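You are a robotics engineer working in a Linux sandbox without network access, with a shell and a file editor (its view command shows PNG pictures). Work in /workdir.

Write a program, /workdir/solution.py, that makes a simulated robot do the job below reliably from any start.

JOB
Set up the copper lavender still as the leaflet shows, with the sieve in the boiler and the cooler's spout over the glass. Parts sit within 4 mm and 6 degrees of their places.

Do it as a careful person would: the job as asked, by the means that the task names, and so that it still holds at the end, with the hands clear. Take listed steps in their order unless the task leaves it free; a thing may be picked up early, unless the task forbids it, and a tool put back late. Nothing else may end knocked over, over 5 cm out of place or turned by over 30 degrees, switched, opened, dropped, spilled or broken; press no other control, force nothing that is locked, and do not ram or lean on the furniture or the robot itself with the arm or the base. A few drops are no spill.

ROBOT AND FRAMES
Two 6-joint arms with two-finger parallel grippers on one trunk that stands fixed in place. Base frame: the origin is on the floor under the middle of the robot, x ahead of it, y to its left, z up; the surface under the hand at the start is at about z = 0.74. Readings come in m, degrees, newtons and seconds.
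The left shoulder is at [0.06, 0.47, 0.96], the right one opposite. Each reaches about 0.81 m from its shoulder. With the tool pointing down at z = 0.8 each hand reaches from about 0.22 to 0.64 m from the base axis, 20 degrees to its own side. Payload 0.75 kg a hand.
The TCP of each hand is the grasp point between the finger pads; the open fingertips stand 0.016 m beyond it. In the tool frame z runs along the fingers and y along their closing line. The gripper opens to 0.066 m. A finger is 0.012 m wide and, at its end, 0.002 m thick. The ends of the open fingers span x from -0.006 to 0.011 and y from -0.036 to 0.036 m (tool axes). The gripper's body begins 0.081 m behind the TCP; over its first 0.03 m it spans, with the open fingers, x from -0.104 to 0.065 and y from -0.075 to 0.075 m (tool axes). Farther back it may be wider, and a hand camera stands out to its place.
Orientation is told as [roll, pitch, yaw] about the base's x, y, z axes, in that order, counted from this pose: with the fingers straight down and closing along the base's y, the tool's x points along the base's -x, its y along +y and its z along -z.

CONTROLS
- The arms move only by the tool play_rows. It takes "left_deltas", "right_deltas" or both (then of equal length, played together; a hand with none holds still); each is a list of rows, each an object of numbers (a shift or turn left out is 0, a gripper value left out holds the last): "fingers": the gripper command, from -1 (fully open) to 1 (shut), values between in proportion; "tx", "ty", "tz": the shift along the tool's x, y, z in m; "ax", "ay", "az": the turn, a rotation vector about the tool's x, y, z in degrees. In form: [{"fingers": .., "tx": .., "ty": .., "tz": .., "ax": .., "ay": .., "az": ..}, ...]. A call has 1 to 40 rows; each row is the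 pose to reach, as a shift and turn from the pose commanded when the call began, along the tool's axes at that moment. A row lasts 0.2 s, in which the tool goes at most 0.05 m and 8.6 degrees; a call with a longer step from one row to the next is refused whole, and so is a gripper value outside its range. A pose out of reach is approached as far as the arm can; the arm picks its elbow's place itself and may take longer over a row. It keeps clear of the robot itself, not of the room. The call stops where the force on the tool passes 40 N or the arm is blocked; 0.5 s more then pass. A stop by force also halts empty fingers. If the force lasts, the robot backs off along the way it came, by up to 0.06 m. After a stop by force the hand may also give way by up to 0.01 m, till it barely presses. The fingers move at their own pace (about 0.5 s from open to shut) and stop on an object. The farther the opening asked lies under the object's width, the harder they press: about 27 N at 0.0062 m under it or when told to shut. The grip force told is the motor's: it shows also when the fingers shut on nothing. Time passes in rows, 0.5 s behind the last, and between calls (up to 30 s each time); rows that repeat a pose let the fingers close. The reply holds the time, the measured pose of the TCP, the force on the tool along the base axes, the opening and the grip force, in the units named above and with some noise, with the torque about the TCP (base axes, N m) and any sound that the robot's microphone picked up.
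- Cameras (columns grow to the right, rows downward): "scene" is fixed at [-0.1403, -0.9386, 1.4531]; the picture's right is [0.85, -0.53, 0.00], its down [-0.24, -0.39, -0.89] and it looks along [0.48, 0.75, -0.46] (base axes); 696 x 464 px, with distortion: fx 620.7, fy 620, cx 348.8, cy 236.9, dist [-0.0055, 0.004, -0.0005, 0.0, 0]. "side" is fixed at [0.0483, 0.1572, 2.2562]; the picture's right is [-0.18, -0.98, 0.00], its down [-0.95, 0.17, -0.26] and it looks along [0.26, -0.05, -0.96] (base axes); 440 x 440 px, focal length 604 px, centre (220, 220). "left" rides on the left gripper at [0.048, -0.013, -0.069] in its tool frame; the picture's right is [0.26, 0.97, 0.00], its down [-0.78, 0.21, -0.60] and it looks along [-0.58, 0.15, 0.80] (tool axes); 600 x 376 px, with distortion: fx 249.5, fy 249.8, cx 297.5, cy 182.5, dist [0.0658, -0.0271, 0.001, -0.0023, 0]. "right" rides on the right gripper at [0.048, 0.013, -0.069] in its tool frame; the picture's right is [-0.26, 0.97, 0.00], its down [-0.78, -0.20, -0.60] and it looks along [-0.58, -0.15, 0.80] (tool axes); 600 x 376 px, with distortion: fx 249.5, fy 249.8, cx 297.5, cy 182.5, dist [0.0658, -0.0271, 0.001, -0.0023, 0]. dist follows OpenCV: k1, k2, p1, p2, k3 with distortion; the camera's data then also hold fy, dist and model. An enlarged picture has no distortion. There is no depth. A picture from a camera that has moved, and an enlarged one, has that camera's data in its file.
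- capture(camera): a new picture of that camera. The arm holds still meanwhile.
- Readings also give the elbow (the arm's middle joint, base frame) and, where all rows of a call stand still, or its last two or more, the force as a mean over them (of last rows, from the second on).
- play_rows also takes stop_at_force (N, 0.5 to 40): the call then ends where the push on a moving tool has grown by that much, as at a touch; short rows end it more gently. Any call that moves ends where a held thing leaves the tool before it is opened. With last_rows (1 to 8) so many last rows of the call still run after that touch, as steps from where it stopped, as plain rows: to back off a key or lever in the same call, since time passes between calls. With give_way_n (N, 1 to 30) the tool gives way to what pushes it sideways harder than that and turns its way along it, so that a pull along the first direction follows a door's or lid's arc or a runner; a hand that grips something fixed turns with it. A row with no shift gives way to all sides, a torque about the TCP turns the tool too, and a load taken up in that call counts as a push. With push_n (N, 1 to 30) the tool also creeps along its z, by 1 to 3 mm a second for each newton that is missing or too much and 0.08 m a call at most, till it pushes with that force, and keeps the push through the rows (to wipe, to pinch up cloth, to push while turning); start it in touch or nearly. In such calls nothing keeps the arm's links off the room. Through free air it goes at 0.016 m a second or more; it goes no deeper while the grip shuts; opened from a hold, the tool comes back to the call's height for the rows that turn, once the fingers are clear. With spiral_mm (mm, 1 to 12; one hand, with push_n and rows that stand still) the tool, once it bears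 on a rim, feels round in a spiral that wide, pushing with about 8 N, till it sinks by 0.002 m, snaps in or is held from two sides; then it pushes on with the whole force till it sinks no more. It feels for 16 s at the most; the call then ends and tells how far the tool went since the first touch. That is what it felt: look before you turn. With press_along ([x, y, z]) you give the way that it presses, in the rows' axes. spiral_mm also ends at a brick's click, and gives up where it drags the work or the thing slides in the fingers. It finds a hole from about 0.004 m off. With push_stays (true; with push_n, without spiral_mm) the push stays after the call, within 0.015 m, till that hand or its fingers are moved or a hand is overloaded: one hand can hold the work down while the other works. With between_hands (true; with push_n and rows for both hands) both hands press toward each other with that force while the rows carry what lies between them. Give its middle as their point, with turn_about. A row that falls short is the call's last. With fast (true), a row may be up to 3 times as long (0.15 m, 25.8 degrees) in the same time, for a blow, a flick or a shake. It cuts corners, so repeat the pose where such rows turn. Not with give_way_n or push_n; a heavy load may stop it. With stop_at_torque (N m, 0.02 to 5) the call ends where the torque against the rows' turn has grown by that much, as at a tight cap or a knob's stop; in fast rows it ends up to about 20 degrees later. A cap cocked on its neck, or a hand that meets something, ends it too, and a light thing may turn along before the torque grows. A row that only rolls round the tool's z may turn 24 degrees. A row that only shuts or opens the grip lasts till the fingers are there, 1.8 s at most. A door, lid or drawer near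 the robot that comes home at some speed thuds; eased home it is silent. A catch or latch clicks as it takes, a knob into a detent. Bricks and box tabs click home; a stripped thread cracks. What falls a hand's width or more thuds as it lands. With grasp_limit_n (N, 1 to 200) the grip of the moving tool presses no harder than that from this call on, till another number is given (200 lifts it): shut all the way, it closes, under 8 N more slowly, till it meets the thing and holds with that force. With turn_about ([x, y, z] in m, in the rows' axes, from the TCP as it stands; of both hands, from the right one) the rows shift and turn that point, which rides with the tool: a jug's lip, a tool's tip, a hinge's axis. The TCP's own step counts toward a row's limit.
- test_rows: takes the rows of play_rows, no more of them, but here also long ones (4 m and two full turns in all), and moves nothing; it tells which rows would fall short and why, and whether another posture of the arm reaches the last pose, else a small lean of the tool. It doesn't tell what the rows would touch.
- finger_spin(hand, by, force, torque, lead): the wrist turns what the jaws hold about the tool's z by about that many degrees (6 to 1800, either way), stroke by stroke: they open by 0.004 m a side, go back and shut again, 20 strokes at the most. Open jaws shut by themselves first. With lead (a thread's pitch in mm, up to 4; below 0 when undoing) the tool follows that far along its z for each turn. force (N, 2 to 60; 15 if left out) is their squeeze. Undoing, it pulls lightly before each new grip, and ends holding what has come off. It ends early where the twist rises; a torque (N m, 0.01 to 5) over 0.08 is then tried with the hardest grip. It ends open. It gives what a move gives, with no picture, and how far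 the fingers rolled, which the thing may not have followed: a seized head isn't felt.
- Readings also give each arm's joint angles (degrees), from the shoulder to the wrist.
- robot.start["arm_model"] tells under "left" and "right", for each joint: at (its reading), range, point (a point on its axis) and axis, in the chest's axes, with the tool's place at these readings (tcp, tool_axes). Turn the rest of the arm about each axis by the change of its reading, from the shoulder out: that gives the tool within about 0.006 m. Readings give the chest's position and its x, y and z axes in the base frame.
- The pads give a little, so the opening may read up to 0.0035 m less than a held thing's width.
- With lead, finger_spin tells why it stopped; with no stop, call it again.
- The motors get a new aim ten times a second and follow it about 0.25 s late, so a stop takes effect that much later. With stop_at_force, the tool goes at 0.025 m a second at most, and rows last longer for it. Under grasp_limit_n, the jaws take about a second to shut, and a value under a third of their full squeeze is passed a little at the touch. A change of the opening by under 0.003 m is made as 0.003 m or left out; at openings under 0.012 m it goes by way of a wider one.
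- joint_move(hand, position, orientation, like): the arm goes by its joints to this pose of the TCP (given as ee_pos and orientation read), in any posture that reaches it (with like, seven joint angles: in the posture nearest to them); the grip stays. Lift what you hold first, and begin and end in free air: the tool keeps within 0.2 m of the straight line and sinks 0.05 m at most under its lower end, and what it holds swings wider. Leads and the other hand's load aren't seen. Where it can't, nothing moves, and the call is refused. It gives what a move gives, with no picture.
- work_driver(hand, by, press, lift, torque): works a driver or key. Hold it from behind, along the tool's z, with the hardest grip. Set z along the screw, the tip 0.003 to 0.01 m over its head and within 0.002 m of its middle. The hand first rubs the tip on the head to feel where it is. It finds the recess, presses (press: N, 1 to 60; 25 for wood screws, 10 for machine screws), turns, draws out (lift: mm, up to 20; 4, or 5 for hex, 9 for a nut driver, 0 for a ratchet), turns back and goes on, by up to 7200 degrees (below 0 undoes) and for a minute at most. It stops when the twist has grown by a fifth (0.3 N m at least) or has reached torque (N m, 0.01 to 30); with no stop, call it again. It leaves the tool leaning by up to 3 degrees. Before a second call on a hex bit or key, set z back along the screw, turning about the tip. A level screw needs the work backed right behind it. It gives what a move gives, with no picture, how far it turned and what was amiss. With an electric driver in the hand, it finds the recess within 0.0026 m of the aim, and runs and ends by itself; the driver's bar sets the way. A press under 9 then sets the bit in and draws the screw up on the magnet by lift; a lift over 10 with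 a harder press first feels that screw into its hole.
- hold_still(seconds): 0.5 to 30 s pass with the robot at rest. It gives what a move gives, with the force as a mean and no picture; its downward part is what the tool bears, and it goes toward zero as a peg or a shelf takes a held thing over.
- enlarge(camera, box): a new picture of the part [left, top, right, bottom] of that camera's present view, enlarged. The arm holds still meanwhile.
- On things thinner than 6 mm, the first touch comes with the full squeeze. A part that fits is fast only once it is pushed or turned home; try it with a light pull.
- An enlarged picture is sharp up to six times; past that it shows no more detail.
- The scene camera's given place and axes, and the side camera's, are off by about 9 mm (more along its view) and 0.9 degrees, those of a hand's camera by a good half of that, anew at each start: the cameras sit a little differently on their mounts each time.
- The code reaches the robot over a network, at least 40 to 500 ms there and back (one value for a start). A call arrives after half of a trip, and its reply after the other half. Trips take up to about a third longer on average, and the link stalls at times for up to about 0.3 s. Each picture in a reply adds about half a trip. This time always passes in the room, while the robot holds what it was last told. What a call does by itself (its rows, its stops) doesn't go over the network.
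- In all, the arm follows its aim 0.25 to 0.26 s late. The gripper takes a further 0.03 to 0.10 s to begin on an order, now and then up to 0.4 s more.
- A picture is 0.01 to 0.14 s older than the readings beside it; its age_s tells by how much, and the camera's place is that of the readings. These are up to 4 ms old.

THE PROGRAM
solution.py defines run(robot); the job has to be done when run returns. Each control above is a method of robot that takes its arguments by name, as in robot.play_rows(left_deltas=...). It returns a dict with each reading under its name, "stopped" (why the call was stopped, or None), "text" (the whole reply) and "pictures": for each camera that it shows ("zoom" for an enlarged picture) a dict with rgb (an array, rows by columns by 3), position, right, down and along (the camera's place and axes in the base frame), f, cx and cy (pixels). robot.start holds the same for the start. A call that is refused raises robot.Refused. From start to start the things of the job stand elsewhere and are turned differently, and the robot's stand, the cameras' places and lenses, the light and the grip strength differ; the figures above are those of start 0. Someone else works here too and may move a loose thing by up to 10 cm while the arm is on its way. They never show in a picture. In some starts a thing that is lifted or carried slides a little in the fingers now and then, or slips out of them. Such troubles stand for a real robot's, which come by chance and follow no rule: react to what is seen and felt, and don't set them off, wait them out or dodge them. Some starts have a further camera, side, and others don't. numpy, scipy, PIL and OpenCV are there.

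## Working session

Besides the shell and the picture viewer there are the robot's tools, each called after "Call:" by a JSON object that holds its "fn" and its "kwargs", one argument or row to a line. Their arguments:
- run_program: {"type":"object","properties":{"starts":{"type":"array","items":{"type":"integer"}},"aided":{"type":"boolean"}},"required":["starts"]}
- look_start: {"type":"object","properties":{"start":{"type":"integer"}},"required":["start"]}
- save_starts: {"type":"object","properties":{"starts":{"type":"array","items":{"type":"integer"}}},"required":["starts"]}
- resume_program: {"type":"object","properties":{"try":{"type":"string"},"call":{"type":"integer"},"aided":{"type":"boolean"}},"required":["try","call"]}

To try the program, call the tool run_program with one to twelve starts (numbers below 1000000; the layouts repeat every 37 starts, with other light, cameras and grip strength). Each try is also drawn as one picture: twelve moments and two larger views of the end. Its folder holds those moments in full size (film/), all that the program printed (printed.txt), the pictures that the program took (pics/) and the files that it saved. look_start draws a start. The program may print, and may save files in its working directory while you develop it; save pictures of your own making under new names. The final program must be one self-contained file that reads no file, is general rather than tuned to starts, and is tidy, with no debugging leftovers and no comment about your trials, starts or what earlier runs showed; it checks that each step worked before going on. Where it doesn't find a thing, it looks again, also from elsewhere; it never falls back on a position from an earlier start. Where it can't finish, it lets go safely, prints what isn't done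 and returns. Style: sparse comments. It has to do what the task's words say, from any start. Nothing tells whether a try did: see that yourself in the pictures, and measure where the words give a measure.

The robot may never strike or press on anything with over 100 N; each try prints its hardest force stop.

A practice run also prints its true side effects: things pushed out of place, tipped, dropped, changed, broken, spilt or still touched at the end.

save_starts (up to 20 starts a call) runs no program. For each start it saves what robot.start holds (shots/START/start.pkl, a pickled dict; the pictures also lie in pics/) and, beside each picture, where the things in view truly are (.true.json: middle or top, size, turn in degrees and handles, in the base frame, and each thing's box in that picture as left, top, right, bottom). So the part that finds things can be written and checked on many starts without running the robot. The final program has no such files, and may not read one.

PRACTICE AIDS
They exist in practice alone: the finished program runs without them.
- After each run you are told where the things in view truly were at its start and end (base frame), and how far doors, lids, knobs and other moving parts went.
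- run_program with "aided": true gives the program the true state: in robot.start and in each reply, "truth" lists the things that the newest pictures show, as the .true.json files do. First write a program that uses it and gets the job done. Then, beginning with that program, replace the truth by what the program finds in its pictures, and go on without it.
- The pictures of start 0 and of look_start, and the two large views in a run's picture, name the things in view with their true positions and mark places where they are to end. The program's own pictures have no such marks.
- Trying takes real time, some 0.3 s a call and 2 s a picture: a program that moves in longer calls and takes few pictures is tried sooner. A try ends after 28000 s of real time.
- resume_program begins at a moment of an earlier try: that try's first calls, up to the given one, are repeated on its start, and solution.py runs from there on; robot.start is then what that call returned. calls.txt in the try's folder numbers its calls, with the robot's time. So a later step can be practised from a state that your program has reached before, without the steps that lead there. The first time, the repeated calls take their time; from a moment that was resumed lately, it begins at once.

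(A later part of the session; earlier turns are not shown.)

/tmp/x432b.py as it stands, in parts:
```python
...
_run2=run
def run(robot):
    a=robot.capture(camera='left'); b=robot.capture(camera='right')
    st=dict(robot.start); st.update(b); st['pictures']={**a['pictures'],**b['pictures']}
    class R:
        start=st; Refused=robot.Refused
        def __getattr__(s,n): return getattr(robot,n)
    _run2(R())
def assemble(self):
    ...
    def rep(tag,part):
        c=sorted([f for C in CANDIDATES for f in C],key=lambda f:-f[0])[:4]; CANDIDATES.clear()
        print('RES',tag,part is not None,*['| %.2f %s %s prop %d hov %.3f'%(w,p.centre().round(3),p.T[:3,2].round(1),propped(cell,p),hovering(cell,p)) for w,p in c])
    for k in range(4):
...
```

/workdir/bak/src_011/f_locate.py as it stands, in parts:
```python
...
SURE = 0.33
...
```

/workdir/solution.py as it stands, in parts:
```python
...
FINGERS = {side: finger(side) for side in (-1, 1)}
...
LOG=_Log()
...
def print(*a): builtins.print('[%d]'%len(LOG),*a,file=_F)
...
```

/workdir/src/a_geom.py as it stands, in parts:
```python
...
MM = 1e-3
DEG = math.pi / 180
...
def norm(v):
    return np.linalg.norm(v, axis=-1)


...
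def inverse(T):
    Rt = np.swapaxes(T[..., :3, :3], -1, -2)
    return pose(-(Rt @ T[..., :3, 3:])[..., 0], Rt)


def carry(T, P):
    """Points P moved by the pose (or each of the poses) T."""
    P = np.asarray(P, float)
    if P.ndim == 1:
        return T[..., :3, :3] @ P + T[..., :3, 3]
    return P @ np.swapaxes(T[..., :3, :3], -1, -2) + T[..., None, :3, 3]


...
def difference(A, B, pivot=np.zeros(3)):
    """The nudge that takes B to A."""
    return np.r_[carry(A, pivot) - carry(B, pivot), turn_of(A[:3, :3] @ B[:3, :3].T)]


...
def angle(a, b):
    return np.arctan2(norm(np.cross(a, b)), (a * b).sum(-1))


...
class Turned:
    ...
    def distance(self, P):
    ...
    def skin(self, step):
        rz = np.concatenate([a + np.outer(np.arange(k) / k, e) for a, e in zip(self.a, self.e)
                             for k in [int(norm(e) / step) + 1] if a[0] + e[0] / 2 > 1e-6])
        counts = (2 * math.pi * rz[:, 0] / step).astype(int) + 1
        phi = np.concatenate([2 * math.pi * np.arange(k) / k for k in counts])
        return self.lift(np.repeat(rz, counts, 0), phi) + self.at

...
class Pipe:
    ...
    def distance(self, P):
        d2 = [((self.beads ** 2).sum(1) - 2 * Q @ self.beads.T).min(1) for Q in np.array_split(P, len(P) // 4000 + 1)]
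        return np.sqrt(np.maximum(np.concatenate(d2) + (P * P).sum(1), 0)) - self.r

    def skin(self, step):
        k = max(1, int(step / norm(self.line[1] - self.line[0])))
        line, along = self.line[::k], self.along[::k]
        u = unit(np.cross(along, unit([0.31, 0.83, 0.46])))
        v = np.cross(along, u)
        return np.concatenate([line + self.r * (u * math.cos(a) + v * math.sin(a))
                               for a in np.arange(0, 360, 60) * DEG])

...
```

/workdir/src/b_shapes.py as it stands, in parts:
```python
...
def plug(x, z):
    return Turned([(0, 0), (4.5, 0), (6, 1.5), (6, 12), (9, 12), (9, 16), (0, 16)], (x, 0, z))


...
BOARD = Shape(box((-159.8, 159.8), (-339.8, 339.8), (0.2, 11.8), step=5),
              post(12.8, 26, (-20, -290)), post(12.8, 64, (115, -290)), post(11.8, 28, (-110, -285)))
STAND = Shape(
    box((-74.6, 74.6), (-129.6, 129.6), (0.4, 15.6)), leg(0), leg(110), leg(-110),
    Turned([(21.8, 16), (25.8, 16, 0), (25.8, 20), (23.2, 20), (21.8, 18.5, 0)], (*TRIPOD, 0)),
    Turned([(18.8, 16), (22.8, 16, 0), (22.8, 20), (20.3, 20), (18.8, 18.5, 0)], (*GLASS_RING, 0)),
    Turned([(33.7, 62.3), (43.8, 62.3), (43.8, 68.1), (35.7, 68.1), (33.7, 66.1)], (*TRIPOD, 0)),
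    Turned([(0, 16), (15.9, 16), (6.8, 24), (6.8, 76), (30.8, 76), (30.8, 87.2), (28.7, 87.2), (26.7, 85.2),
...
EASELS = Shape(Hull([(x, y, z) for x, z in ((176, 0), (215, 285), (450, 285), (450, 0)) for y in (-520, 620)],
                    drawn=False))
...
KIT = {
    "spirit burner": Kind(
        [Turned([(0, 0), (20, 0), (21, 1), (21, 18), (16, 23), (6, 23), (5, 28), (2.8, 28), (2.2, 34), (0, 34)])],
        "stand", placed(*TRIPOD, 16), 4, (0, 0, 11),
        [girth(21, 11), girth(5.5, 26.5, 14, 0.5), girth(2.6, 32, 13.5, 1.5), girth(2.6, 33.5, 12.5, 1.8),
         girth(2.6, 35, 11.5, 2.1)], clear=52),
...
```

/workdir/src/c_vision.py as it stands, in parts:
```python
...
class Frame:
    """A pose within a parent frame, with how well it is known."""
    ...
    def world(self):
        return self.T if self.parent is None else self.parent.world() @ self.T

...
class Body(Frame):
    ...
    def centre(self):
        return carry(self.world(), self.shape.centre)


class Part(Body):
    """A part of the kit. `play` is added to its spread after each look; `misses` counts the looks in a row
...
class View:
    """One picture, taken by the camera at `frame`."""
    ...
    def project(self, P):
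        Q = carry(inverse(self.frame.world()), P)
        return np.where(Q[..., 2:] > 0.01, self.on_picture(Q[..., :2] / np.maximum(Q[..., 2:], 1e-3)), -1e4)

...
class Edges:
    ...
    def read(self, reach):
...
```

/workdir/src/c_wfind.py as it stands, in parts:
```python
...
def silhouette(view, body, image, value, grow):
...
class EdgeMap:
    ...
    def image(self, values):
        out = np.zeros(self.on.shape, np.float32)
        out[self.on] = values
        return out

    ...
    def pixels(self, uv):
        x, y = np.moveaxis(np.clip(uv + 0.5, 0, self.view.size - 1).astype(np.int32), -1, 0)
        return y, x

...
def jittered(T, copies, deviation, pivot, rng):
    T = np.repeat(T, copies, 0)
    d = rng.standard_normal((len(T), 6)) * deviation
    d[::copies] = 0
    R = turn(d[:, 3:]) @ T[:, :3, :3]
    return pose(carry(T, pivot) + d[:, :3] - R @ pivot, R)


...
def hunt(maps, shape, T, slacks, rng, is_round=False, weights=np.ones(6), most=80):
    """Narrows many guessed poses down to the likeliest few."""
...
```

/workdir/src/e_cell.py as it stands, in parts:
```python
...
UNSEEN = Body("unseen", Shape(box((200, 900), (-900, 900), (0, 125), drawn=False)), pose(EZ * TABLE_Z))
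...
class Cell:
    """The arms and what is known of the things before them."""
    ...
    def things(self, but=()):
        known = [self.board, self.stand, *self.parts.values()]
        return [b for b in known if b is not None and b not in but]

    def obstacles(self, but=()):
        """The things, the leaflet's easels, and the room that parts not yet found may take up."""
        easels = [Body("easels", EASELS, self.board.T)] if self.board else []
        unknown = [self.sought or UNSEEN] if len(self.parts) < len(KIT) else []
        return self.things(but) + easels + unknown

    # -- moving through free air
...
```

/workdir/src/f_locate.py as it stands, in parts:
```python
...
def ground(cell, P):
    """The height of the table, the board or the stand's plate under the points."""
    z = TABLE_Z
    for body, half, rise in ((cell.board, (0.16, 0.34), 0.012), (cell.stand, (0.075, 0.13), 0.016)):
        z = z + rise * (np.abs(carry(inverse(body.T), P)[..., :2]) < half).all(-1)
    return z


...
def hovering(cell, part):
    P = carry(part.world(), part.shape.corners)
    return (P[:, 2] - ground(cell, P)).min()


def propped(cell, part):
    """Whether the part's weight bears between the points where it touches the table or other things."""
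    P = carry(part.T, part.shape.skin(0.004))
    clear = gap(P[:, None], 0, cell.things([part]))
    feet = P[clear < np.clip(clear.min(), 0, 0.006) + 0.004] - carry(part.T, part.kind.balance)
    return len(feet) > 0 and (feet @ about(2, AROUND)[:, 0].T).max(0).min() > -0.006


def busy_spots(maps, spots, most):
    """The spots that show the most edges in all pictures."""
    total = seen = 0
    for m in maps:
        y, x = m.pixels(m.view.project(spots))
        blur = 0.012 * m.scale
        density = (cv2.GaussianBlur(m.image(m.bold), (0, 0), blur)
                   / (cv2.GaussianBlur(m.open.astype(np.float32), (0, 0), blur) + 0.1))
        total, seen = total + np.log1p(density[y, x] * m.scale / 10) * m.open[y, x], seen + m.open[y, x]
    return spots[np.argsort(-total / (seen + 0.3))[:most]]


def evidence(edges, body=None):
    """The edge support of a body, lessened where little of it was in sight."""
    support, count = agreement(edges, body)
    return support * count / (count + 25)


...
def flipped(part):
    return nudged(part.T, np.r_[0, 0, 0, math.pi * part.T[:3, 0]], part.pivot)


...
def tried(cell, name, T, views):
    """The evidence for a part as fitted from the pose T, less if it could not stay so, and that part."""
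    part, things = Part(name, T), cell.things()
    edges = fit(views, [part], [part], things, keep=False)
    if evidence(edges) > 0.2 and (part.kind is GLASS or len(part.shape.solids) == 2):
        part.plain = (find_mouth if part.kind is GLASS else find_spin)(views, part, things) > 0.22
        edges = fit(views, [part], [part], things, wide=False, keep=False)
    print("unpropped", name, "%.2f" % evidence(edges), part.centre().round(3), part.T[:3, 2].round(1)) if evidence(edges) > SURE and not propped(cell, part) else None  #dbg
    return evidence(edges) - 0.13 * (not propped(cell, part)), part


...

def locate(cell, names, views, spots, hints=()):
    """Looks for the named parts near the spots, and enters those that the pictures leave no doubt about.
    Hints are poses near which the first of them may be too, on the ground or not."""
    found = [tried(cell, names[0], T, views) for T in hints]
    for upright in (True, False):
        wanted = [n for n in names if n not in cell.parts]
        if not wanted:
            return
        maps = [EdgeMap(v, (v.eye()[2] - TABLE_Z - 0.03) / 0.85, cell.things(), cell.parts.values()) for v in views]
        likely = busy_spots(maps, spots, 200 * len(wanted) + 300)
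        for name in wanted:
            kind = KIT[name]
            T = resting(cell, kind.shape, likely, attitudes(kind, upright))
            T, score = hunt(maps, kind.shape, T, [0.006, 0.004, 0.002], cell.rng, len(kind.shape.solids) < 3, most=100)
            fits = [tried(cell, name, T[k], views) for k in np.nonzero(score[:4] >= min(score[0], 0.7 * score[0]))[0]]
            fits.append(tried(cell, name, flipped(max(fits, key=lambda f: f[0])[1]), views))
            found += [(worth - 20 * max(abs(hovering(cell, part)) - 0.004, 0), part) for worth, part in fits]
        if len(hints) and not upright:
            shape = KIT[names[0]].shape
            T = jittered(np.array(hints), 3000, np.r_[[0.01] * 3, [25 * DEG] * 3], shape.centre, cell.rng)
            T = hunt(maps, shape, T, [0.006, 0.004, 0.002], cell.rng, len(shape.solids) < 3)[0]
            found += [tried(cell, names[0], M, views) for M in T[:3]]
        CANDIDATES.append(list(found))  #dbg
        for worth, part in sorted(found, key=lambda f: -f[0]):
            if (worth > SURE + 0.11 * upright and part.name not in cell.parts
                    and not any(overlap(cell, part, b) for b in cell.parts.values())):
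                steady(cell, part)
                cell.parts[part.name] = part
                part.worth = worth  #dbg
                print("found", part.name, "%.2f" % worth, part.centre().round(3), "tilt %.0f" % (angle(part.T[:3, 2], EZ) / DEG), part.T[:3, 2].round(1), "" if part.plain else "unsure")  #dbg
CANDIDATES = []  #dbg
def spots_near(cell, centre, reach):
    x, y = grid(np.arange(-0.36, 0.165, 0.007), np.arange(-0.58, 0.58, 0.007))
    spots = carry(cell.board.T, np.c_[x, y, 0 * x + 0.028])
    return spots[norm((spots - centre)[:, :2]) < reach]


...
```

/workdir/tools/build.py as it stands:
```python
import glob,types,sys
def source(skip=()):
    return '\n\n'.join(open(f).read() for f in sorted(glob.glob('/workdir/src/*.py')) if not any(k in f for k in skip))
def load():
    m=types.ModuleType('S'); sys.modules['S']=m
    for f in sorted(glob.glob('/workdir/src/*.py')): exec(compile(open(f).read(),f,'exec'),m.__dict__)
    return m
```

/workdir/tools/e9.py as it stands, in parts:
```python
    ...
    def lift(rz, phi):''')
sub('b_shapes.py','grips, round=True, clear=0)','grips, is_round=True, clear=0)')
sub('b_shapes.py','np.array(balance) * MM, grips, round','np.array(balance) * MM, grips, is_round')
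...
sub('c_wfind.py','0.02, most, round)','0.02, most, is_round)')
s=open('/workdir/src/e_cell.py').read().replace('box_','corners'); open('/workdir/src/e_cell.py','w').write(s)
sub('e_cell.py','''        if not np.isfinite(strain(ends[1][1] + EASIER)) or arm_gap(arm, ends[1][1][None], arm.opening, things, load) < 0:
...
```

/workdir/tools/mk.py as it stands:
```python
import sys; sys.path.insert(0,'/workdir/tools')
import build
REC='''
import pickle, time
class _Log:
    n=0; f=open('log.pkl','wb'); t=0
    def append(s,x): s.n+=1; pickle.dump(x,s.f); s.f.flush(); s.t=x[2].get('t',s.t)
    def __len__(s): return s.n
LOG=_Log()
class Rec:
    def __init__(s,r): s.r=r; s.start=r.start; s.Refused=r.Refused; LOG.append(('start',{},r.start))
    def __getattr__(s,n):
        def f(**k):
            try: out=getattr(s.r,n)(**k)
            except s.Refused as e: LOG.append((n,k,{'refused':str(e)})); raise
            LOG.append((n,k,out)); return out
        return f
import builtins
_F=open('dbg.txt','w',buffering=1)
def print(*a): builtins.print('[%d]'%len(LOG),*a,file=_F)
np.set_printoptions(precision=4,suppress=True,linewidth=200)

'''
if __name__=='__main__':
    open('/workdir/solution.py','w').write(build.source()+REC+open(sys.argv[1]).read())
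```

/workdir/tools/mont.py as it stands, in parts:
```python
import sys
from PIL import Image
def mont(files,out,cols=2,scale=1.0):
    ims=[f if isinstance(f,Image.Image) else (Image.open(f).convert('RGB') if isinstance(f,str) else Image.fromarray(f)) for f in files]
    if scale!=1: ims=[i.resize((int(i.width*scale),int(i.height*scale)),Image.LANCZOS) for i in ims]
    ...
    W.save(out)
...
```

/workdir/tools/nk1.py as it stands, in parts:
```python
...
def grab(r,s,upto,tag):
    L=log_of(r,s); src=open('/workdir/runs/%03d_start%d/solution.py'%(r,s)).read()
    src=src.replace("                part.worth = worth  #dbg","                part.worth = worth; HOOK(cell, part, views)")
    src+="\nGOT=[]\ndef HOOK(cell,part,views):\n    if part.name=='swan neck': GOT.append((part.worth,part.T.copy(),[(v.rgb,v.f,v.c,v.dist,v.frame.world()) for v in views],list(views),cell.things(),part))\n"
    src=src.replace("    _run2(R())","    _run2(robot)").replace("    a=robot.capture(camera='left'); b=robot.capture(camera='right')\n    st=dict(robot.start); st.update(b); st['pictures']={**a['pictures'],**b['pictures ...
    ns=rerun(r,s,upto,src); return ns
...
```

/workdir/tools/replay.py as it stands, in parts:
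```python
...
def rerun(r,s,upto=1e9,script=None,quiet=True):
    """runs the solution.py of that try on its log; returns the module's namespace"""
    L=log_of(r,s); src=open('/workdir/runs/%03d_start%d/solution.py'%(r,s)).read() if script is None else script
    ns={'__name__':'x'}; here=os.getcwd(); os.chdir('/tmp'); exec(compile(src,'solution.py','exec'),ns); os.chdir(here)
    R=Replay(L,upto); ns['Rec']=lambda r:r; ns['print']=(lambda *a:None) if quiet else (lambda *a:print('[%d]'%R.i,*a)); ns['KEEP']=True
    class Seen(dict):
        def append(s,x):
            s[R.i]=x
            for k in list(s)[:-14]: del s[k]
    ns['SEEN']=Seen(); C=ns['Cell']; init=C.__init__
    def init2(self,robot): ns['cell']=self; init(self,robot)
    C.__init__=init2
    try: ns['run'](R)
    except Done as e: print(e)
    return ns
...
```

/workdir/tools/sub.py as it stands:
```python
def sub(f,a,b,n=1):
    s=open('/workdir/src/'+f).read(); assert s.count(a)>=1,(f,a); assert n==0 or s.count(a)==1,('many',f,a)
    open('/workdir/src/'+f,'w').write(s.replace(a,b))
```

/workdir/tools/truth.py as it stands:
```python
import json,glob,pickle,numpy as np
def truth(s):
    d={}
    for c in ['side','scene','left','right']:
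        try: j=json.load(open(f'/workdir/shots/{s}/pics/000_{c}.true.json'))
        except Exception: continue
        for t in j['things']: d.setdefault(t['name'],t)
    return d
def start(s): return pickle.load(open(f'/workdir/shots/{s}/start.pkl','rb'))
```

View /workdir/view/a.png

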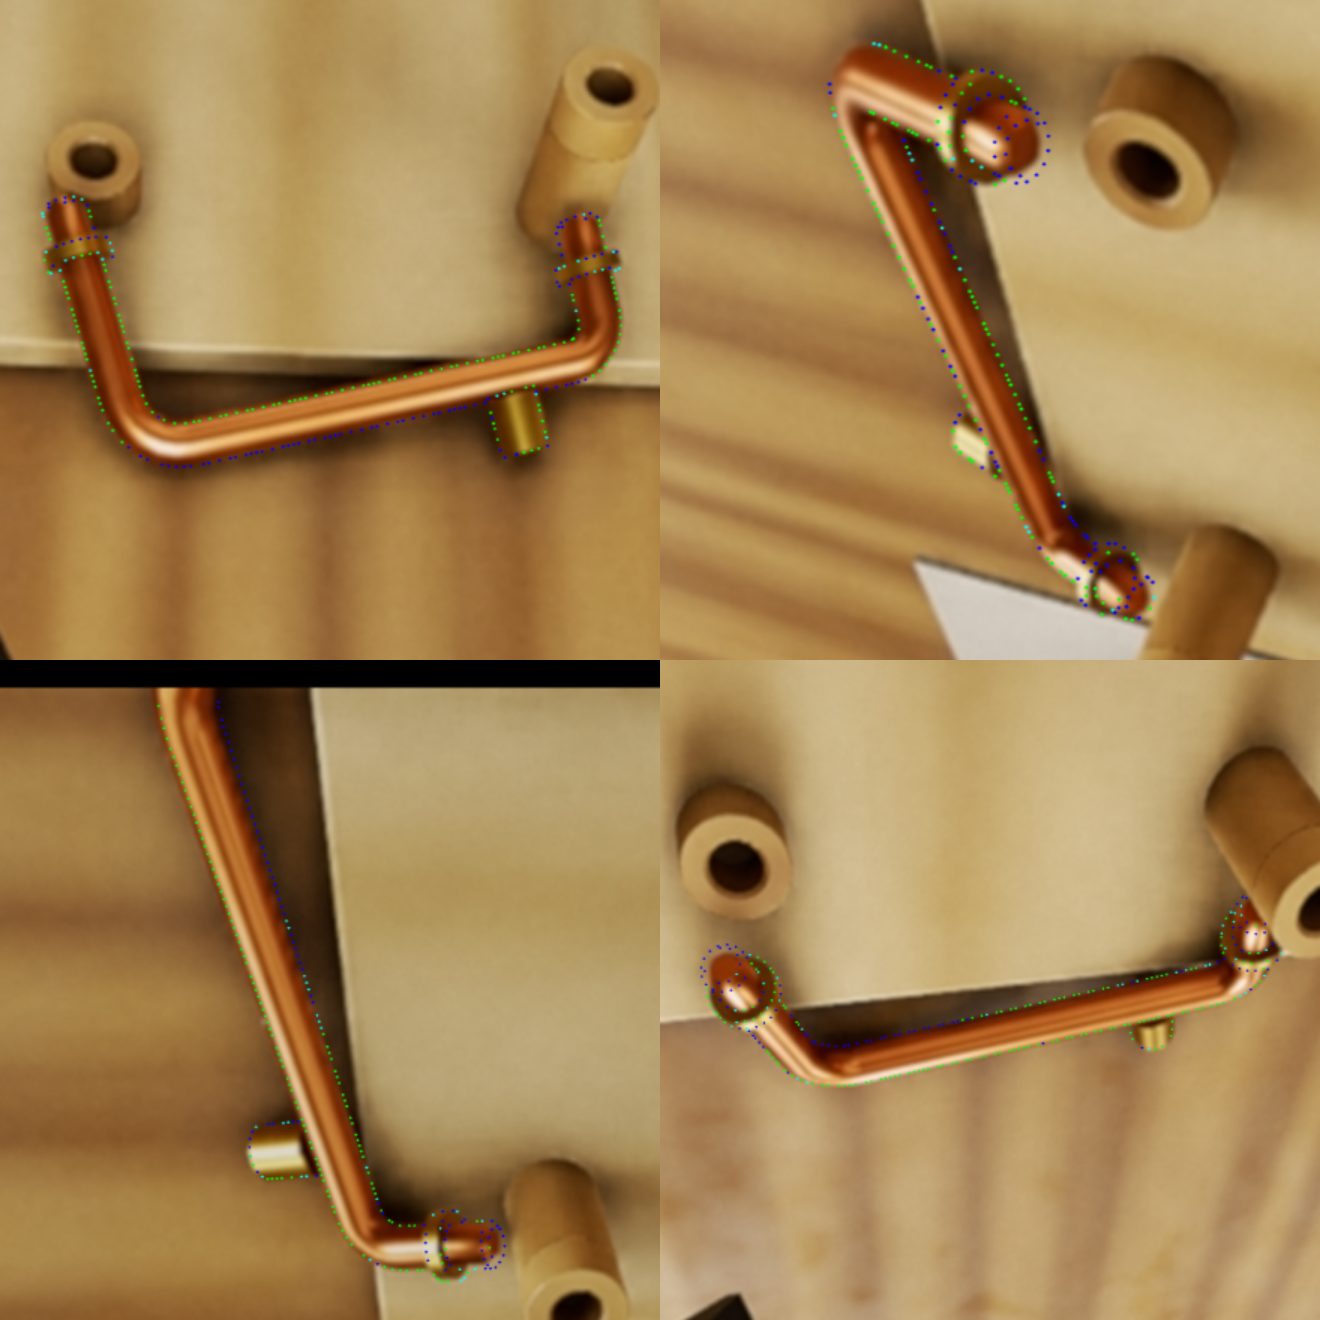

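```bash
cd /workdir/tools; export OMP_NUM_THREADS=1 OPENBLAS_NUM_THREADS=1; cat > /tmp/p1.py <<'E'
import sys; sys.path.insert(0,'/workdir/tools')
from sub import sub
sub('f_locate.py','''    return spots[norm((spots - centre)[:, :2]) < reach]
''','''    apart = norm((spots - centre)[:, :2])
    return spots[apart < apart.min() + reach]
''')
sub('f_locate.py','''def locate(cell, names, views, spots, hints=()):
''','''def nearby(cell, name, maps, views, poses):
    """Fits of a part from the likeliest poses near the given ones."""
    shape = KIT[name].shape
    T = jittered(np.array(poses), 3000, np.r_[[0.01] * 3, [25 * DEG] * 3], shape.centre, cell.rng)
    T = hunt(maps, shape, T, [0.006, 0.004, 0.002], cell.rng, len(shape.solids) < 3)[0]
    return [tried(cell, name, M, views) for M in T[:3]]


def locate(cell, names, views, spots, hints=()):
''')
sub('f_locate.py','''            fits.append(tried(cell, name, flipped(max(fits, key=lambda f: f[0])[1]), views))
''','''            worth, best = max(fits, key=lambda f: f[0])
            fits.append(tried(cell, name, flipped(best), views))
            if 0.2 < worth < SURE + 0.11 and not upright:
                fits += nearby(cell, name, maps, views, [best.T])
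''')
sub('f_locate.py','''            shape = KIT[names[0]].shape
            T = jittered(np.array(hints), 3000, np.r_[[0.01] * 3, [25 * DEG] * 3], shape.centre, cell.rng)
            T = hunt(maps, shape, T, [0.006, 0.004, 0.002], cell.rng, len(shape.solids) < 3)[0]
            found += [tried(cell, names[0], M, views) for M in T[:3]]
''','''            found += nearby(cell, names[0], maps, views, hints)
''')
E
python /tmp/p1.py; cat > nk2.py <<'E'
from replay import *
import mk,build
tail=open('/tmp/x432b.py').read().replace("    _run2(R())","    _run2(robot)").replace("    a=robot.capture(camera='left'); b=robot.capture(camera='right')\n    st=dict(robot.start); st.update(b); st['pictures']={**a['pictures'],**b['pictures']}","    st=robot.start")
tail=tail.replace("prop %d hov %.3f'%(w,p.centre().round(3),p.T[:3,2].round(1),propped(cell,p),hovering(cell,p))","in %.2f'%(w,p.centre().round(3),p.T[:3,2].round(1),(EASELS.distance(carry(inverse(cell.board.T)@p.T,p.shape.skin(0.006)))<0).mean())")
src=build.source()
for a,b in zip(sys.argv[1::2],sys.argv[2::2]):
    assert a in src; src=src.replace(a,b)
rerun(33,432,script=src+mk.REC+tail,quiet=False)
E
timeout 550 python nk2.py | grep -E "RES|end|diver|Trace|Error" | cut -c1-230
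```

```text
[38] RES close True | 0.35 [ 0.619 -0.352  0.762] [ 0.2 -0.9 -0.4] in 0.00 | 0.34 [ 0.619 -0.352  0.762] [ 0.2 -0.9 -0.4] in 0.00 | 0.33 [ 0.619 -0.353  0.765] [ 0.2 -0.9 -0.5] in 0.00 | 0.27 [ 0.621 -0.342  0.758] [ 0.1 -1.  -0.2
[44] RES wide True | 0.36 [ 0.616 -0.355  0.761] [ 0.3 -0.9 -0.4] in 0.00 | 0.33 [ 0.615 -0.353  0.763] [ 0.3 -0.9 -0.4] in 0.00 | 0.32 [ 0.615 -0.353  0.763] [ 0.3 -0.9 -0.4] in 0.00 | 0.31 [ 0.615 -0.352  0.761] [ 0.3 -0.9 -0.3]
[50] RES close True | 0.40 [ 0.616 -0.353  0.763] [ 0.3 -0.9 -0.4] in 0.00 | 0.40 [ 0.616 -0.353  0.763] [ 0.3 -0.9 -0.4] in 0.00 | 0.40 [ 0.616 -0.353  0.763] [ 0.3 -0.9 -0.4] in 0.00 | 0.40 [ 0.616 -0.353  0.763] [ 0.3 -0.9 -0.4
[56] RES wide True | 0.35 [ 0.616 -0.355  0.761] [ 0.3 -0.9 -0.4] in 0.00 | 0.35 [ 0.616 -0.355  0.761] [ 0.3 -0.9 -0.4] in 0.00 | 0.35 [ 0.616 -0.355  0.761] [ 0.3 -0.9 -0.4] in 0.00 | 0.35 [ 0.616 -0.355  0.761] [ 0.3 -0.9 -0.4]
[62] RES close True | 0.40 [ 0.615 -0.353  0.763] [ 0.3 -0.9 -0.4] in 0.00 | 0.40 [ 0.615 -0.353  0.763] [ 0.3 -0.9 -0.4] in 0.00 | 0.35 [ 0.615 -0.352  0.762] [ 0.3 -0.9 -0.3] in 0.00 | 0.29 [ 0.616 -0.343  0.761] [ 0.1 -1.  -0.3
[68] RES wide True | 0.36 [ 0.616 -0.355  0.761] [ 0.3 -0.9 -0.4] in 0.00 | 0.36 [ 0.616 -0.355  0.761] [ 0.3 -0.9 -0.4] in 0.00 | 0.36 [ 0.616 -0.355  0.761] [ 0.3 -0.9 -0.4] in 0.00 | 0.36 [ 0.616 -0.355  0.761] [ 0.3 -0.9 -0.4]
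[74] RES close True | 0.40 [ 0.615 -0.353  0.763] [ 0.3 -0.9 -0.4] in 0.00 | 0.40 [ 0.615 -0.353  0.763] [ 0.3 -0.9 -0.4] in 0.00 | 0.38 [ 0.615 -0.353  0.763] [ 0.3 -0.9 -0.4] in 0.00 | 0.30 [ 0.614 -0.35   0.766] [ 0.3 -0.9 -0.4
[80] RES wide True | 0.36 [ 0.616 -0.355  0.761] [ 0.3 -0.9 -0.4] in 0.00 | 0.36 [ 0.616 -0.355  0.761] [ 0.3 -0.9 -0.4] in 0.00 | 0.36 [ 0.616 -0.355  0.761] [ 0.3 -0.9 -0.4] in 0.00 | 0.36 [ 0.616 -0.355  0.761] [ 0.3 -0.9 -0.4]
[105] RES survey True | 0.37 [ 0.616 -0.353  0.762] [ 0.3 -0.9 -0.4] in 0.00 | 0.36 [ 0.616 -0.353  0.762] [ 0.3 -0.9 -0.4] in 0.00 | 0.36 [ 0.616 -0.353  0.762] [ 0.3 -0.9 -0.4] in 0.00 | 0.33 [ 0.612 -0.354  0.762] [ 0.3 -0.9 -0
[131] RES survey False | 0.19 [0.725 0.317 0.762] [ 0.8  0.  -0.6] in 0.48 | 0.18 [0.724 0.33  0.762] [ 0.8  0.  -0.6] in 0.47 | 0.18 [0.725 0.32  0.762] [ 0.8  0.  -0.6] in 0.48 | 0.16 [0.72  0.13  0.809] [-0.  -1.   0.1] in 0.35
```

```bash
cd /workdir/tools; export OMP_NUM_THREADS=1 OPENBLAS_NUM_THREADS=1; for f in surv.py o1.py o2.py; do echo "## $f"; head -30 $f; done; cat > /tmp/p2.py <<'E'
import sys; sys.path.insert(0,'/workdir/tools')
from sub import sub
sub('e_cell.py','''    def obstacles(self, but=()):
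        """The things, the leaflet's easels, and the room that parts not yet found may take up."""
        easels = [Body("easels", EASELS, self.board.T)] if self.board else []
        unknown = [self.sought or UNSEEN] if len(self.parts) < len(KIT) else []
        return self.things(but) + easels + unknown
''','''    def easels(self):
        return Body("easels", EASELS, self.board.T)

    def obstacles(self, but=()):
        """The things, the leaflet's easels, and the room that parts not yet found may take up."""
        unknown = [self.sought or UNSEEN] if len(self.parts) < len(KIT) else []
        return self.things(but) + ([self.easels()] if self.board else []) + unknown
''')
sub('f_locate.py','''def busy_spots(maps, spots, most):
    """The spots that show the most edges in all pictures."""
    total = seen = 0
    for m in maps:
        y, x = m.pixels(m.view.project(spots))
        blur = 0.012 * m.scale
        density = (cv2.GaussianBlur(m.image(m.bold), (0, 0), blur)
                   / (cv2.GaussianBlur(m.open.astype(np.float32), (0, 0), blur) + 0.1))
''','''def busy_spots(cell, maps, spots, most):
    """The spots that show the most edges in all pictures, the leaflet's print aside."""
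    total = seen = 0
    for m in maps:
        y, x = m.pixels(m.view.project(spots))
        blur, counted = 0.012 * m.scale, m.open.copy()
        silhouette(m.view, cell.easels(), counted, 0, 1)
        density = (cv2.GaussianBlur(m.image(m.bold) * counted, (0, 0), blur)
                   / (cv2.GaussianBlur(counted.astype(np.float32), (0, 0), blur) + 0.1))
''')
sub('f_locate.py','busy_spots(maps, spots, 200','busy_spots(cell, maps, spots, 200')
sub('f_locate.py','''    """The evidence for a part as fitted from the pose T, less if it could not stay so, and that part."""''',
'''    """The evidence for a part as fitted from the pose T, and that part. It counts for less if the part could
    not stay so, or might be a drawing in the leaflet."""''')
sub('f_locate.py','''    return evidence(edges) - 0.13 * (not propped(cell, part)), part
''','''    in_easels = EASELS.distance(carry(inverse(cell.board.T) @ part.T, part.shape.skin(0.006))) < 0
    return evidence(edges) - 0.13 * (not propped(cell, part)) - 0.3 * min(in_easels.mean(), 0.4), part
''')
sub('b_shapes.py','[(0, 0), (4.5, 0), (6, 1.5), (6, 12), (9, 12)','[(0, 0), (2.3, 0.5, 0), (4.2, 1.8, 0), (5.4, 3.6, 0), (5.8, 5.8, 0), (5.8, 12),\n                   (9, 12)')
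E
python /tmp/p2.py; grep -n "def plug" -A3 ../src/b_shapes.py; grep -n "def faces" -A8 ../src/c_vision.py; grep -n "def project" -A10 ../src/c_vision.py; timeout 550 python nk2.py | grep -E "RES|end|diver|Trace|Error" | cut -c1-180
```

```text
## surv.py
from fake import *
import S
def true_pose_err(s,body,board):
    t=truth(s); tb=t['lavender still board']['centre'] if 'lavender still board' in t else (.55,-.02); Wt=pose([tb[0],tb[1],.74])@inverse(board.T)
    if body.name not in t: return None
    c=carry(Wt,body.centre()); ax=(Wt@body.world())[:3,2]
    return (c-t[body.name]['centre'])*1e3, angle(ax,EZ)/DEG, t[body.name]['tilt']
def load_survey(s,run='010'):
    L=pickle.load(open(f'/workdir/runs/{run}_start{s}/log.pkl','rb')); X=L[-1][2]; c=Cell(Fake(s))
    c.board=Body('board',BOARD,X['board']); c.stand=Body('stand',STAND,X['board']@STAND_ON_BOARD); out=[]
    for o in X['V']:
        tool=Frame(o['tool'],cov=o['cov']); vs=[]
        for j,key in((0,o['arm']),(1,'zoom')):
            v=View(L[o['i']+j][2]['pictures'][key],Frame(o['mount'],tool)); v.screens=[Body("finger", FINGERS[k], pose(EY * k * o['opening'] / 2), tool) for k in (-1, 1)]; vs.append(v)
        out.append((o['k'],*vs))
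    return c,out
if __name__=='__main__':
  S.print=lambda *a:None
  for s in map(int,sys.argv[2:]):
    c,V=load_survey(s); t=time.time(); S.CANDIDATES.clear(); vs=[z for k,w,z in V if str(k) in sys.argv[1]]
    w,b=tried(c,'swan neck',c.board.T@NECK_ON_POSTS,vs); b.worth=w; c.parts[b.name]=b
    locate(c,list(KIT),vs,spots_near(c,WORK_AREA,1))
    out=[]
    for n,b in c.parts.items():
        e=true_pose_err(s,b,c.board); oth=[f[0] for F in S.CANDIDATES for f in F if f[1].name==n and norm(f[1].centre()-b.centre())>.02]; riv=[f[0] for F in S.CANDIDATES for f in F if f[1].name!=n and norm(f[1].centre()-b.centre())<.025]
        o='%s %d/%d'%(n.split()[-1][:5],100*b.worth,100*max(oth+riv+[0]))
        if e is not None and (norm(e[0])>3.5 or abs(e[1]-e[2])>3): o+=' BAD %s %.0f/%.0f'%(e[0].round(),e[1],e[2])
        if n=='cooler' and n in truth(s): o+=' yaw %.0f spin %.2f'%((math.atan2(b.T[1,0],b.T[0,0])/DEG-truth(s)[n]['yaw']+270)%360-180,b.spin_seen)
        out.append(o)
    print(s,'%.0fs'%(time.time()-t),', '.join(out))
## o1.py
from replay import *
L=read_log('/workdir/runs/020_start221/log.pkl')
am=L[0][2]['arm_model']['right']; print({k:am[k] for k in ('range',)})
for i in (136,137,150,162,163,164,172,182):
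    n,k,r=L[i]; t=r.get('text',r.get('refused'))
    print(i,n,len(k.get('right_deltas',[])),r.get('right_joint angles'),r.get('right_ee_pos'),[l[:420] for l in t.split('\n') if 'reach' in l or 'way' in l])
# joint use in all recent runs
rows=[]
for d in sorted(glob.glob('/workdir/runs/01[6-9]_*')+glob.glob('/workdir/runs/020_*')):
    f=open(d+'/log.pkl','rb')
    while True:
        try: n,k,r=pickle.load(f)
        except EOFError: break
        if n=='play_rows' and 'text' in r:
            h='left' if 'left_deltas' in k else 'right'; rows.append((d[-12:],h,r[h+'_joint angles'],r[h+'_ee_pos'],'out of reach' in r['text']))
pickle.dump(rows,open('/workdir/view/use.pkl','wb'))
Q=np.array([r[2] for r in rows]); bad=np.array([r[4] for r in rows]); print(Q.min(0),Q.max(0),bad.sum(),set(r[0] for r in rows if r[4]))
for i in np.argsort(-Q[:,3])[:60:3]: print(rows[i])
## o2.py
from dev import *
import re
D=pickle.load(open('/workdir/runs/021_start0/probe.pkl','rb'))
print(collections.Counter(re.sub(r'[-0-9.]+','N',d[2])[:150] for d in D).most_common(6))
bad=np.array(['short' in d[2] and 'row 5' in d[2] for d in D]); Q=np.array([d[1] for d in D])
sh=np.array([[.06,.47 if d[0]=='left' else -.47,.96] for d in D]); W=shifted(links(Q)[2],sh); b=hand_balls(.066)
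P=carry(W,b[:,:3]); dist=(TRUNK.shape.distance(carry(inverse(TRUNK.T),P.reshape(-1,3)),.2).reshape(P.shape[:2])-b[:,3]).min(1)
for lo in np.arange(-.03,.1,.01):
    m=(dist>=lo)&(dist<lo+.01); print('%.2f'%lo,m.sum(),bad[m].sum())
for i in np.nonzero(bad&(dist>0.005))[0][:25]: print((Q[i]/DEG).round(),W[i,:3,3].round(2),'%.3f'%dist[i],re.search(r'row 5[^\n]*',D[i][2]).group(0)[:90])
q=np.array([-19.7,-5.4,152.8,38,25.4,126.4])*DEG; P=carry(shifted(links(q)[2],[.06,-.47,.96]),b[:,:3]); print((TRUNK.shape.distance(carry(inverse(TRUNK.T),P),.2)-b[:,3]).min())
24:def plug(x, z):
25-    return Turned([(0, 0), (2.3, 0.5, 0), (4.2, 1.8, 0), (5.4, 3.6, 0), (5.8, 5.8, 0), (5.8, 12),
26-                   (9, 12), (9, 16), (0, 16)], (x, 0, z))
27-
97:    def faces(self, body):
98-        """Whether some of the body may lie in the picture."""
99-        c = carry(inverse(self.frame.world()), body.centre())
100-        low, high = -self.c / self.f, (self.size - self.c) / self.f
101-        sides = unit([(1, 0, -low[0]), (0, 1, -low[1]), (-1, 0, high[0]), (0, -1, high[1])])
102-        return (sides @ c > -body.shape.radius).all()
103-
104-    @staticmethod
105-    def sample(image, uv):
80:    def project(self, P):
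81-        Q = carry(inverse(self.frame.world()), P)
82-        return np.where(Q[..., 2:] > 0.01, self.on_picture(Q[..., :2] / np.maximum(Q[..., 2:], 1e-3)), -1e4)
83-
84-    def on_picture(self, xy):
85-        if self.dist.any():
86-            x, y = np.moveaxis(xy / np.maximum(norm(xy)[..., None] / 4, 1), -1, 0)
87-            k1, k2, p1, p2, k3 = self.dist.tolist()
88-            r2 = np.minimum(x * x + y * y, 2.6)
89-            s = 1 + r2 * (k1 + r2 * (k2 + r2 * k3))
90-            xy = np.stack([x * s + 2 * p1 * x * y + p2 * (r2 + 2 * x * x),
[38] RES close True | 0.43 [ 0.616 -0.353  0.763] [ 0.3 -0.9 -0.4] in 0.00 | 0.43 [ 0.616 -0.353  0.763] [ 0.3 -0.9 -0.4] in 0.00 | 0.43 [ 0.616 -0.353  0.763] [ 0.3 -0.9 -0.4] in 
[44] RES wide True | 0.41 [ 0.616 -0.355  0.761] [ 0.3 -0.9 -0.4] in 0.00 | 0.41 [ 0.616 -0.355  0.761] [ 0.3 -0.9 -0.4] in 0.00 | 0.41 [ 0.616 -0.355  0.761] [ 0.3 -0.9 -0.4] in 0
[50] RES close True | 0.34 [ 0.62  -0.35   0.757] [ 0.2 -1.  -0.1] in 0.00 | 0.29 [ 0.621 -0.353  0.766] [ 0.2 -0.8 -0.5] in 0.00 | 0.28 [ 0.614 -0.335  0.762] [ 0.2 -0.7  0.6] in 
[56] RES wide True | 0.39 [ 0.616 -0.355  0.761] [ 0.3 -0.9 -0.4] in 0.00 | 0.39 [ 0.616 -0.355  0.761] [ 0.3 -0.9 -0.4] in 0.00 | 0.39 [ 0.616 -0.355  0.761] [ 0.3 -0.9 -0.4] in 0
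[62] RES close True | 0.44 [ 0.616 -0.353  0.764] [ 0.3 -0.9 -0.4] in 0.00 | 0.44 [ 0.616 -0.353  0.764] [ 0.3 -0.9 -0.4] in 0.00 | 0.44 [ 0.616 -0.353  0.764] [ 0.3 -0.9 -0.4] in 
[68] RES wide True | 0.39 [ 0.616 -0.355  0.761] [ 0.3 -0.9 -0.4] in 0.00 | 0.39 [ 0.616 -0.355  0.761] [ 0.3 -0.9 -0.4] in 0.00 | 0.38 [ 0.616 -0.355  0.761] [ 0.3 -0.9 -0.4] in 0
[74] RES close True | 0.44 [ 0.616 -0.353  0.763] [ 0.3 -0.9 -0.4] in 0.00 | 0.40 [ 0.616 -0.352  0.761] [ 0.3 -0.9 -0.4] in 0.00 | 0.39 [ 0.616 -0.352  0.762] [ 0.3 -0.9 -0.4] in 
[80] RES wide True | 0.39 [ 0.616 -0.355  0.761] [ 0.3 -0.9 -0.4] in 0.00 | 0.39 [ 0.616 -0.355  0.761] [ 0.3 -0.9 -0.4] in 0.00 | 0.39 [ 0.616 -0.355  0.762] [ 0.3 -0.9 -0.4] in 0
[105] RES survey True | 0.39 [ 0.616 -0.353  0.762] [ 0.3 -0.9 -0.4] in 0.00 | 0.38 [ 0.615 -0.354  0.763] [ 0.3 -0.9 -0.4] in 0.00 | 0.38 [ 0.615 -0.354  0.763] [ 0.3 -0.9 -0.4] i
[131] RES survey True | 0.37 [ 0.619 -0.357  0.756] [ 0.3 -0.9 -0.4] in 0.00 | 0.37 [ 0.69  -0.303  0.815] [ 0.2 -0.9 -0.4] in 0.00 | 0.36 [ 0.619 -0.357  0.755] [ 0.3 -0.9 -0.4] i
```

```bash
cd /workdir/tools; export OMP_NUM_THREADS=1 OPENBLAS_NUM_THREADS=1; cat > /tmp/p3.py <<'E'
import sys; sys.path.insert(0,'/workdir/tools')
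from sub import sub
sub('f_locate.py','''            worth, best = max(fits, key=lambda f: f[0])
            fits.append(tried(cell, name, flipped(best), views))
            if 0.2 < worth < SURE + 0.11 and not upright:
                fits += nearby(cell, name, maps, views, [best.T])
            found += [(worth - 20 * max(abs(hovering(cell, part)) - 0.004, 0), part) for worth, part in fits]
        if len(hints) and not upright:
            found += nearby(cell, names[0], maps, views, hints)
''','''            fits.append(tried(cell, name, flipped(max(fits, key=lambda f: f[0])[1]), views))
            found += grounded(cell, fits)
        if len(hints) and not upright:
            found += nearby(cell, names[0], maps, views, hints)
        for _ in range(2 if len(names) == 1 and not upright else 0):
            worth, best = max(found, key=lambda f: f[0])
            fits = nearby(cell, best.name, maps, views, [best.T]) if 0.2 < worth < SURE + 0.11 else []
            found += fits if len(hints) else grounded(cell, fits)
''')
sub('f_locate.py','''def locate(cell, names, views, spots, hints=()):
''','''def grounded(cell, fits):
    """The fits, counting for less the farther they are off the ground."""
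    return [(worth - 20 * max(abs(hovering(cell, part)) - 0.004, 0), part) for worth, part in fits]


def locate(cell, names, views, spots, hints=()):
''')
E
python /tmp/p3.py; sed -n '/^def locate/,/^def spots_near/p' ../src/f_locate.py | grep -v '#dbg'; time timeout 550 python nk2.py | grep -E "RES|end|diver|Trace|Error" | cut -c1-180
```

```text
def locate(cell, names, views, spots, hints=()):
    """Looks for the named parts near the spots, and enters those that the pictures leave no doubt about.
    Hints are poses near which the first of them may be too, on the ground or not."""
    found = [tried(cell, names[0], T, views) for T in hints]
    for upright in (True, False):
        wanted = [n for n in names if n not in cell.parts]
        if not wanted:
            return
        maps = [EdgeMap(v, (v.eye()[2] - TABLE_Z - 0.03) / 0.85, cell.things(), cell.parts.values()) for v in views]
        likely = busy_spots(cell, maps, spots, 200 * len(wanted) + 300)
        for name in wanted:
            kind = KIT[name]
            T = resting(cell, kind.shape, likely, attitudes(kind, upright))
            T, score = hunt(maps, kind.shape, T, [0.006, 0.004, 0.002], cell.rng, len(kind.shape.solids) < 3, most=100)
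            fits = [tried(cell, name, T[k], views) for k in np.nonzero(score[:4] >= min(score[0], 0.7 * score[0]))[0]]
            fits.append(tried(cell, name, flipped(max(fits, key=lambda f: f[0])[1]), views))
            found += grounded(cell, fits)
        if len(hints) and not upright:
            found += nearby(cell, names[0], maps, views, hints)
        for _ in range(2 if len(names) == 1 and not upright else 0):
            worth, best = max(found, key=lambda f: f[0])
            fits = nearby(cell, best.name, maps, views, [best.T]) if 0.2 < worth < SURE + 0.11 else []
            found += fits if len(hints) else grounded(cell, fits)
        for worth, part in sorted(found, key=lambda f: -f[0]):
            if (worth > SURE + 0.11 * upright and part.name not in cell.parts
                    and not any(overlap(cell, part, b) for b in cell.parts.values())):
                steady(cell, part)
                cell.parts[part.name] = part


def spots_near(cell, centre, reach):
[38] RES close True | 0.43 [ 0.616 -0.353  0.763] [ 0.3 -0.9 -0.4] in 0.00 | 0.43 [ 0.616 -0.353  0.763] [ 0.3 -0.9 -0.4] in 0.00 | 0.43 [ 0.616 -0.353  0.763] [ 0.3 -0.9 -0.4] in 
[44] RES wide True | 0.41 [ 0.616 -0.355  0.761] [ 0.3 -0.9 -0.4] in 0.00 | 0.41 [ 0.616 -0.355  0.761] [ 0.3 -0.9 -0.4] in 0.00 | 0.41 [ 0.616 -0.355  0.761] [ 0.3 -0.9 -0.4] in 0
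[50] RES close True | 0.44 [ 0.616 -0.353  0.763] [ 0.3 -0.9 -0.4] in 0.00 | 0.41 [ 0.616 -0.354  0.76 ] [ 0.3 -0.8 -0.5] in 0.00 | 0.35 [ 0.615 -0.359  0.766] [ 0.3 -0.6 -0.7] in 
[56] RES wide True | 0.39 [ 0.616 -0.355  0.761] [ 0.3 -0.9 -0.4] in 0.00 | 0.39 [ 0.616 -0.355  0.761] [ 0.3 -0.9 -0.4] in 0.00 | 0.39 [ 0.616 -0.355  0.761] [ 0.3 -0.9 -0.4] in 0
[62] RES close True | 0.38 [ 0.628 -0.359  0.755] [ 0.2 -0.7 -0.7] in 0.00 | 0.37 [ 0.624 -0.363  0.757] [ 0.2 -0.5 -0.8] in 0.00 | 0.35 [ 0.623 -0.354  0.768] [ 0.2 -0.8 -0.6] in 
[68] RES wide True | 0.39 [ 0.616 -0.355  0.761] [ 0.3 -0.9 -0.4] in 0.00 | 0.39 [ 0.616 -0.355  0.761] [ 0.3 -0.9 -0.4] in 0.00 | 0.39 [ 0.616 -0.355  0.761] [ 0.3 -0.9 -0.4] in 0
[74] RES close True | 0.38 [ 0.62 -0.35  0.76] [ 0.2 -0.9 -0.3] in 0.00 | 0.36 [ 0.619 -0.35   0.757] [ 0.2 -1.  -0.2] in 0.00 | 0.36 [ 0.618 -0.352  0.763] [ 0.2 -0.9 -0.4] in 0.0
[80] RES wide True | 0.39 [ 0.616 -0.355  0.761] [ 0.3 -0.9 -0.4] in 0.00 | 0.39 [ 0.616 -0.355  0.761] [ 0.3 -0.9 -0.4] in 0.00 | 0.39 [ 0.616 -0.355  0.762] [ 0.3 -0.9 -0.4] in 0
[105] RES survey False | 0.16 [0.717 0.257 0.786] [ 0.6 -0.5 -0.7] in 0.16 | 0.11 [0.723 0.257 0.785] [ 0.5 -0.4 -0.8] in 0.23 | 0.06 [ 0.617 -0.38   0.783] [-0.2 -0.2  1. ] in 0.0
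[131] RES survey True | 0.42 [ 0.616 -0.355  0.761] [ 0.3 -0.9 -0.4] in 0.00 | 0.21 [ 0.696 -0.311  0.805] [ 0.2 -0.9 -0.3] in 0.00 | 0.19 [ 0.579 -0.594  0.773] [ 0.5 -0.6 -0.6] i
real	0m54.175s
user	0m53.583s
sys	0m0.662s
```

```bash
cd /workdir/tools; export OMP_NUM_THREADS=1 OPENBLAS_NUM_THREADS=1; cat > nk3.py <<'E'
# collects the inputs of every single-part search in some logs, as plain data
from replay import *
import re
def collect(r,s,upto=1e9):
    src=open('/workdir/runs/%03d_start%d/solution.py'%(r,s)).read()
    src=src.replace("    _run2(R())","    _run2(robot)").replace("    a=robot.capture(camera='left'); b=robot.capture(camera='right')\n    st=dict(robot.start); st.update(b); st['pictures']={**a['pictures'],**b['pictures']}","    st=robot.start")
    src+='''
GOT=[]; _loc=locate
def locate(cell,names,views,spots,hints=()):
    d=dict(names=list(names),spots=spots,hints=[np.array(h) for h in hints],board=cell.board.T.copy(),stand=cell.stand.T.copy(),call=len(LOG),
      parts={n:(p.world().copy(),p.seated) for n,p in cell.parts.items()},
      views=[dict(rgb=v.rgb,f=v.f,c=v.c,dist=v.dist,T=v.frame.world().copy(),wide=v.wide,screens=[(b.name,[k for k,f in FINGERS.items() if f is b.shape],b.world().copy()) for b in v.screens]) for v in views])
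    _loc(cell,names,views,spots,hints)
    d['result']={n:(p.T.copy(),getattr(p,'worth',0)) for n,p in cell.parts.items() if n not in d['parts']}
    GOT.append(d)
'''
    return rerun(r,s,upto,src)['GOT']
if __name__=='__main__':
    os.makedirs('/workdir/view/seeks',exist_ok=True)
    for a in sys.argv[1:]:
        r,s=map(int,a.split('_')); t=time.time()
        try: G=collect(r,s)
        except Exception as e: print(a,'failed',repr(e)); continue
        pickle.dump(G,open('/workdir/view/seeks/%s.pkl'%a,'wb')); print(a,len(G),'%.0f s'%(time.time()-t),flush=True)
E
sed -n '/^class View/,/def project/p' ../src/c_vision.py; grep -n "screens" ../src/*.py | cut -c1-200; timeout 560 python nk3.py 33_432 28_430 25_418
```

```text
class View:
    """One picture, taken by the camera at `frame`."""

    def __init__(self, pic, frame):
        self.frame, self.rgb = frame, np.asarray(pic["rgb"])
        self.f = np.array([pic["f"], pic.get("fy", pic["f"])])
        self.c = np.array([pic["cx"], pic["cy"]]) - PIXEL_ORIGIN
        self.dist = np.array(pic.get("dist", np.zeros(5)), float)
        self.size = np.array(self.rgb.shape[1::-1])
        smooth = cv2.GaussianBlur(self.rgb.astype(np.float32), (0, 0), 0.7)
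        gx = cv2.Scharr(smooth, -1, 1, 0, scale=1 / 32)
        gy = cv2.Scharr(smooth, -1, 0, 1, scale=1 / 32)
        self.tensor = np.dstack([(gx * gx).sum(2), (gx * gy).sum(2), (gy * gy).sum(2)])
        self.screens, self.wide = [], True

    def eye(self):
        return self.frame.world()[:3, 3]

    def project(self, P):
../src/c_vision.py:75:        self.screens, self.wide = [], True
../src/c_vision.py:111:        for b in list(bodies) + self.screens:
../src/c_wfind.py:59:        for body in list(covers) + view.screens:
../src/d_arm.py:268:        view.screens, view.wide = self.fingers(), box is None
../src/d_arm.py:286:            view.frame, view.screens = self.mount, []
../src/e_cell.py:196:                view.screens += self.in_the_way(looker)
33_432 10 56 s
28_430 24 176 s
```

```bash
cd /workdir/tools; export OMP_NUM_THREADS=1 OPENBLAS_NUM_THREADS=1; sed -i 's/r,s=map(int,a.split(._.)); t=time.time()/r,s,*u=map(int,a.split("_")); t=time.time()/; s/G=collect(r,s)/G=collect(r,s,*u)/' nk3.py; timeout 3000 python nk3.py 17_1_455 20_225_550 23_302_490 25_418_447 28_419 28_420 28_421 28_422 28_423 28_424 28_425 28_426 28_427 28_428 28_429 2>&1 | grep -v '^end'
```

```text
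Still running in the background as job /tmp/bash_jobs.1000/c7ad7aa381d7 (pid 5489).
```

```bash
cd /workdir/tools; cat > nk4.py <<'E'
from dev import *
import S
S.print=lambda *a:None
def load(tag): return pickle.load(open('/workdir/view/seeks/%s.pkl'%tag,'rb'))
def make(d,seed=0):
    c=Cell.__new__(Cell); c.rng=np.random.default_rng(seed); c.sought=None; c.witness=None
    c.board=Body('board',BOARD,d['board']); c.stand=Body('stand',STAND,d['stand']); c.parts={}
    for n,(T,seated) in d['parts'].items(): c.parts[n]=Part(n,T); c.parts[n].seated=seated
    vs=[]
    for v in d['views']:
        w=View(dict(rgb=v['rgb'],f=v['f'][0],fy=v['f'][1],cx=v['c'][0]+.5,cy=v['c'][1]+.5,dist=v['dist']),Frame(v['T'])); w.wide=v['wide']
        w.screens=[Body(n,FINGERS[k[0]],T) for n,k,T in v['screens'] if k]; vs.append(w)
    return c,vs
def again(d,seed=0):
    c,vs=make(d,seed); S.CANDIDATES.clear(); S.locate(c,d['names'],vs,d['spots'],d['hints'])
    return {n:(p.T,p.worth) for n,p in c.parts.items() if n not in d['parts']}
def diff(n,A,B):
    k=KIT[n]; d=difference(A,B,k.shape.centre)
    return norm(d[:3])/MM,(angle(A[:3,2],B[:3,2]) if k.round else norm(d[3:]))/DEG
if __name__=='__main__':
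    for tag in sys.argv[1:]:
        for d in load(tag):
            if d['names']!=['swan neck'] or all(T[2,2]>.95 for T,w in d['result'].values()) and tag!='33_432' and d['result']: continue
            t=time.time(); R=[again(d,k).get('swan neck') for k in range(5)]; ok=[r for r in R if r]; best=max(ok,key=lambda r:r[1]) if ok else None
            print(tag,d['call'],len(d['hints']),'old %.2f'%d['result'].get('swan neck',(0,0))[1],*['| %.2f %.0f/%.0f'%(r[1],*diff('swan neck',r[0],best[0])) if r else '| -' for r in R],'%.1f s'%((time.time()-t)/5),flush=True)
E
cat /tmp/bash_jobs.1000/c7ad7aa381d7/stdout
```

```text
(no output)
```

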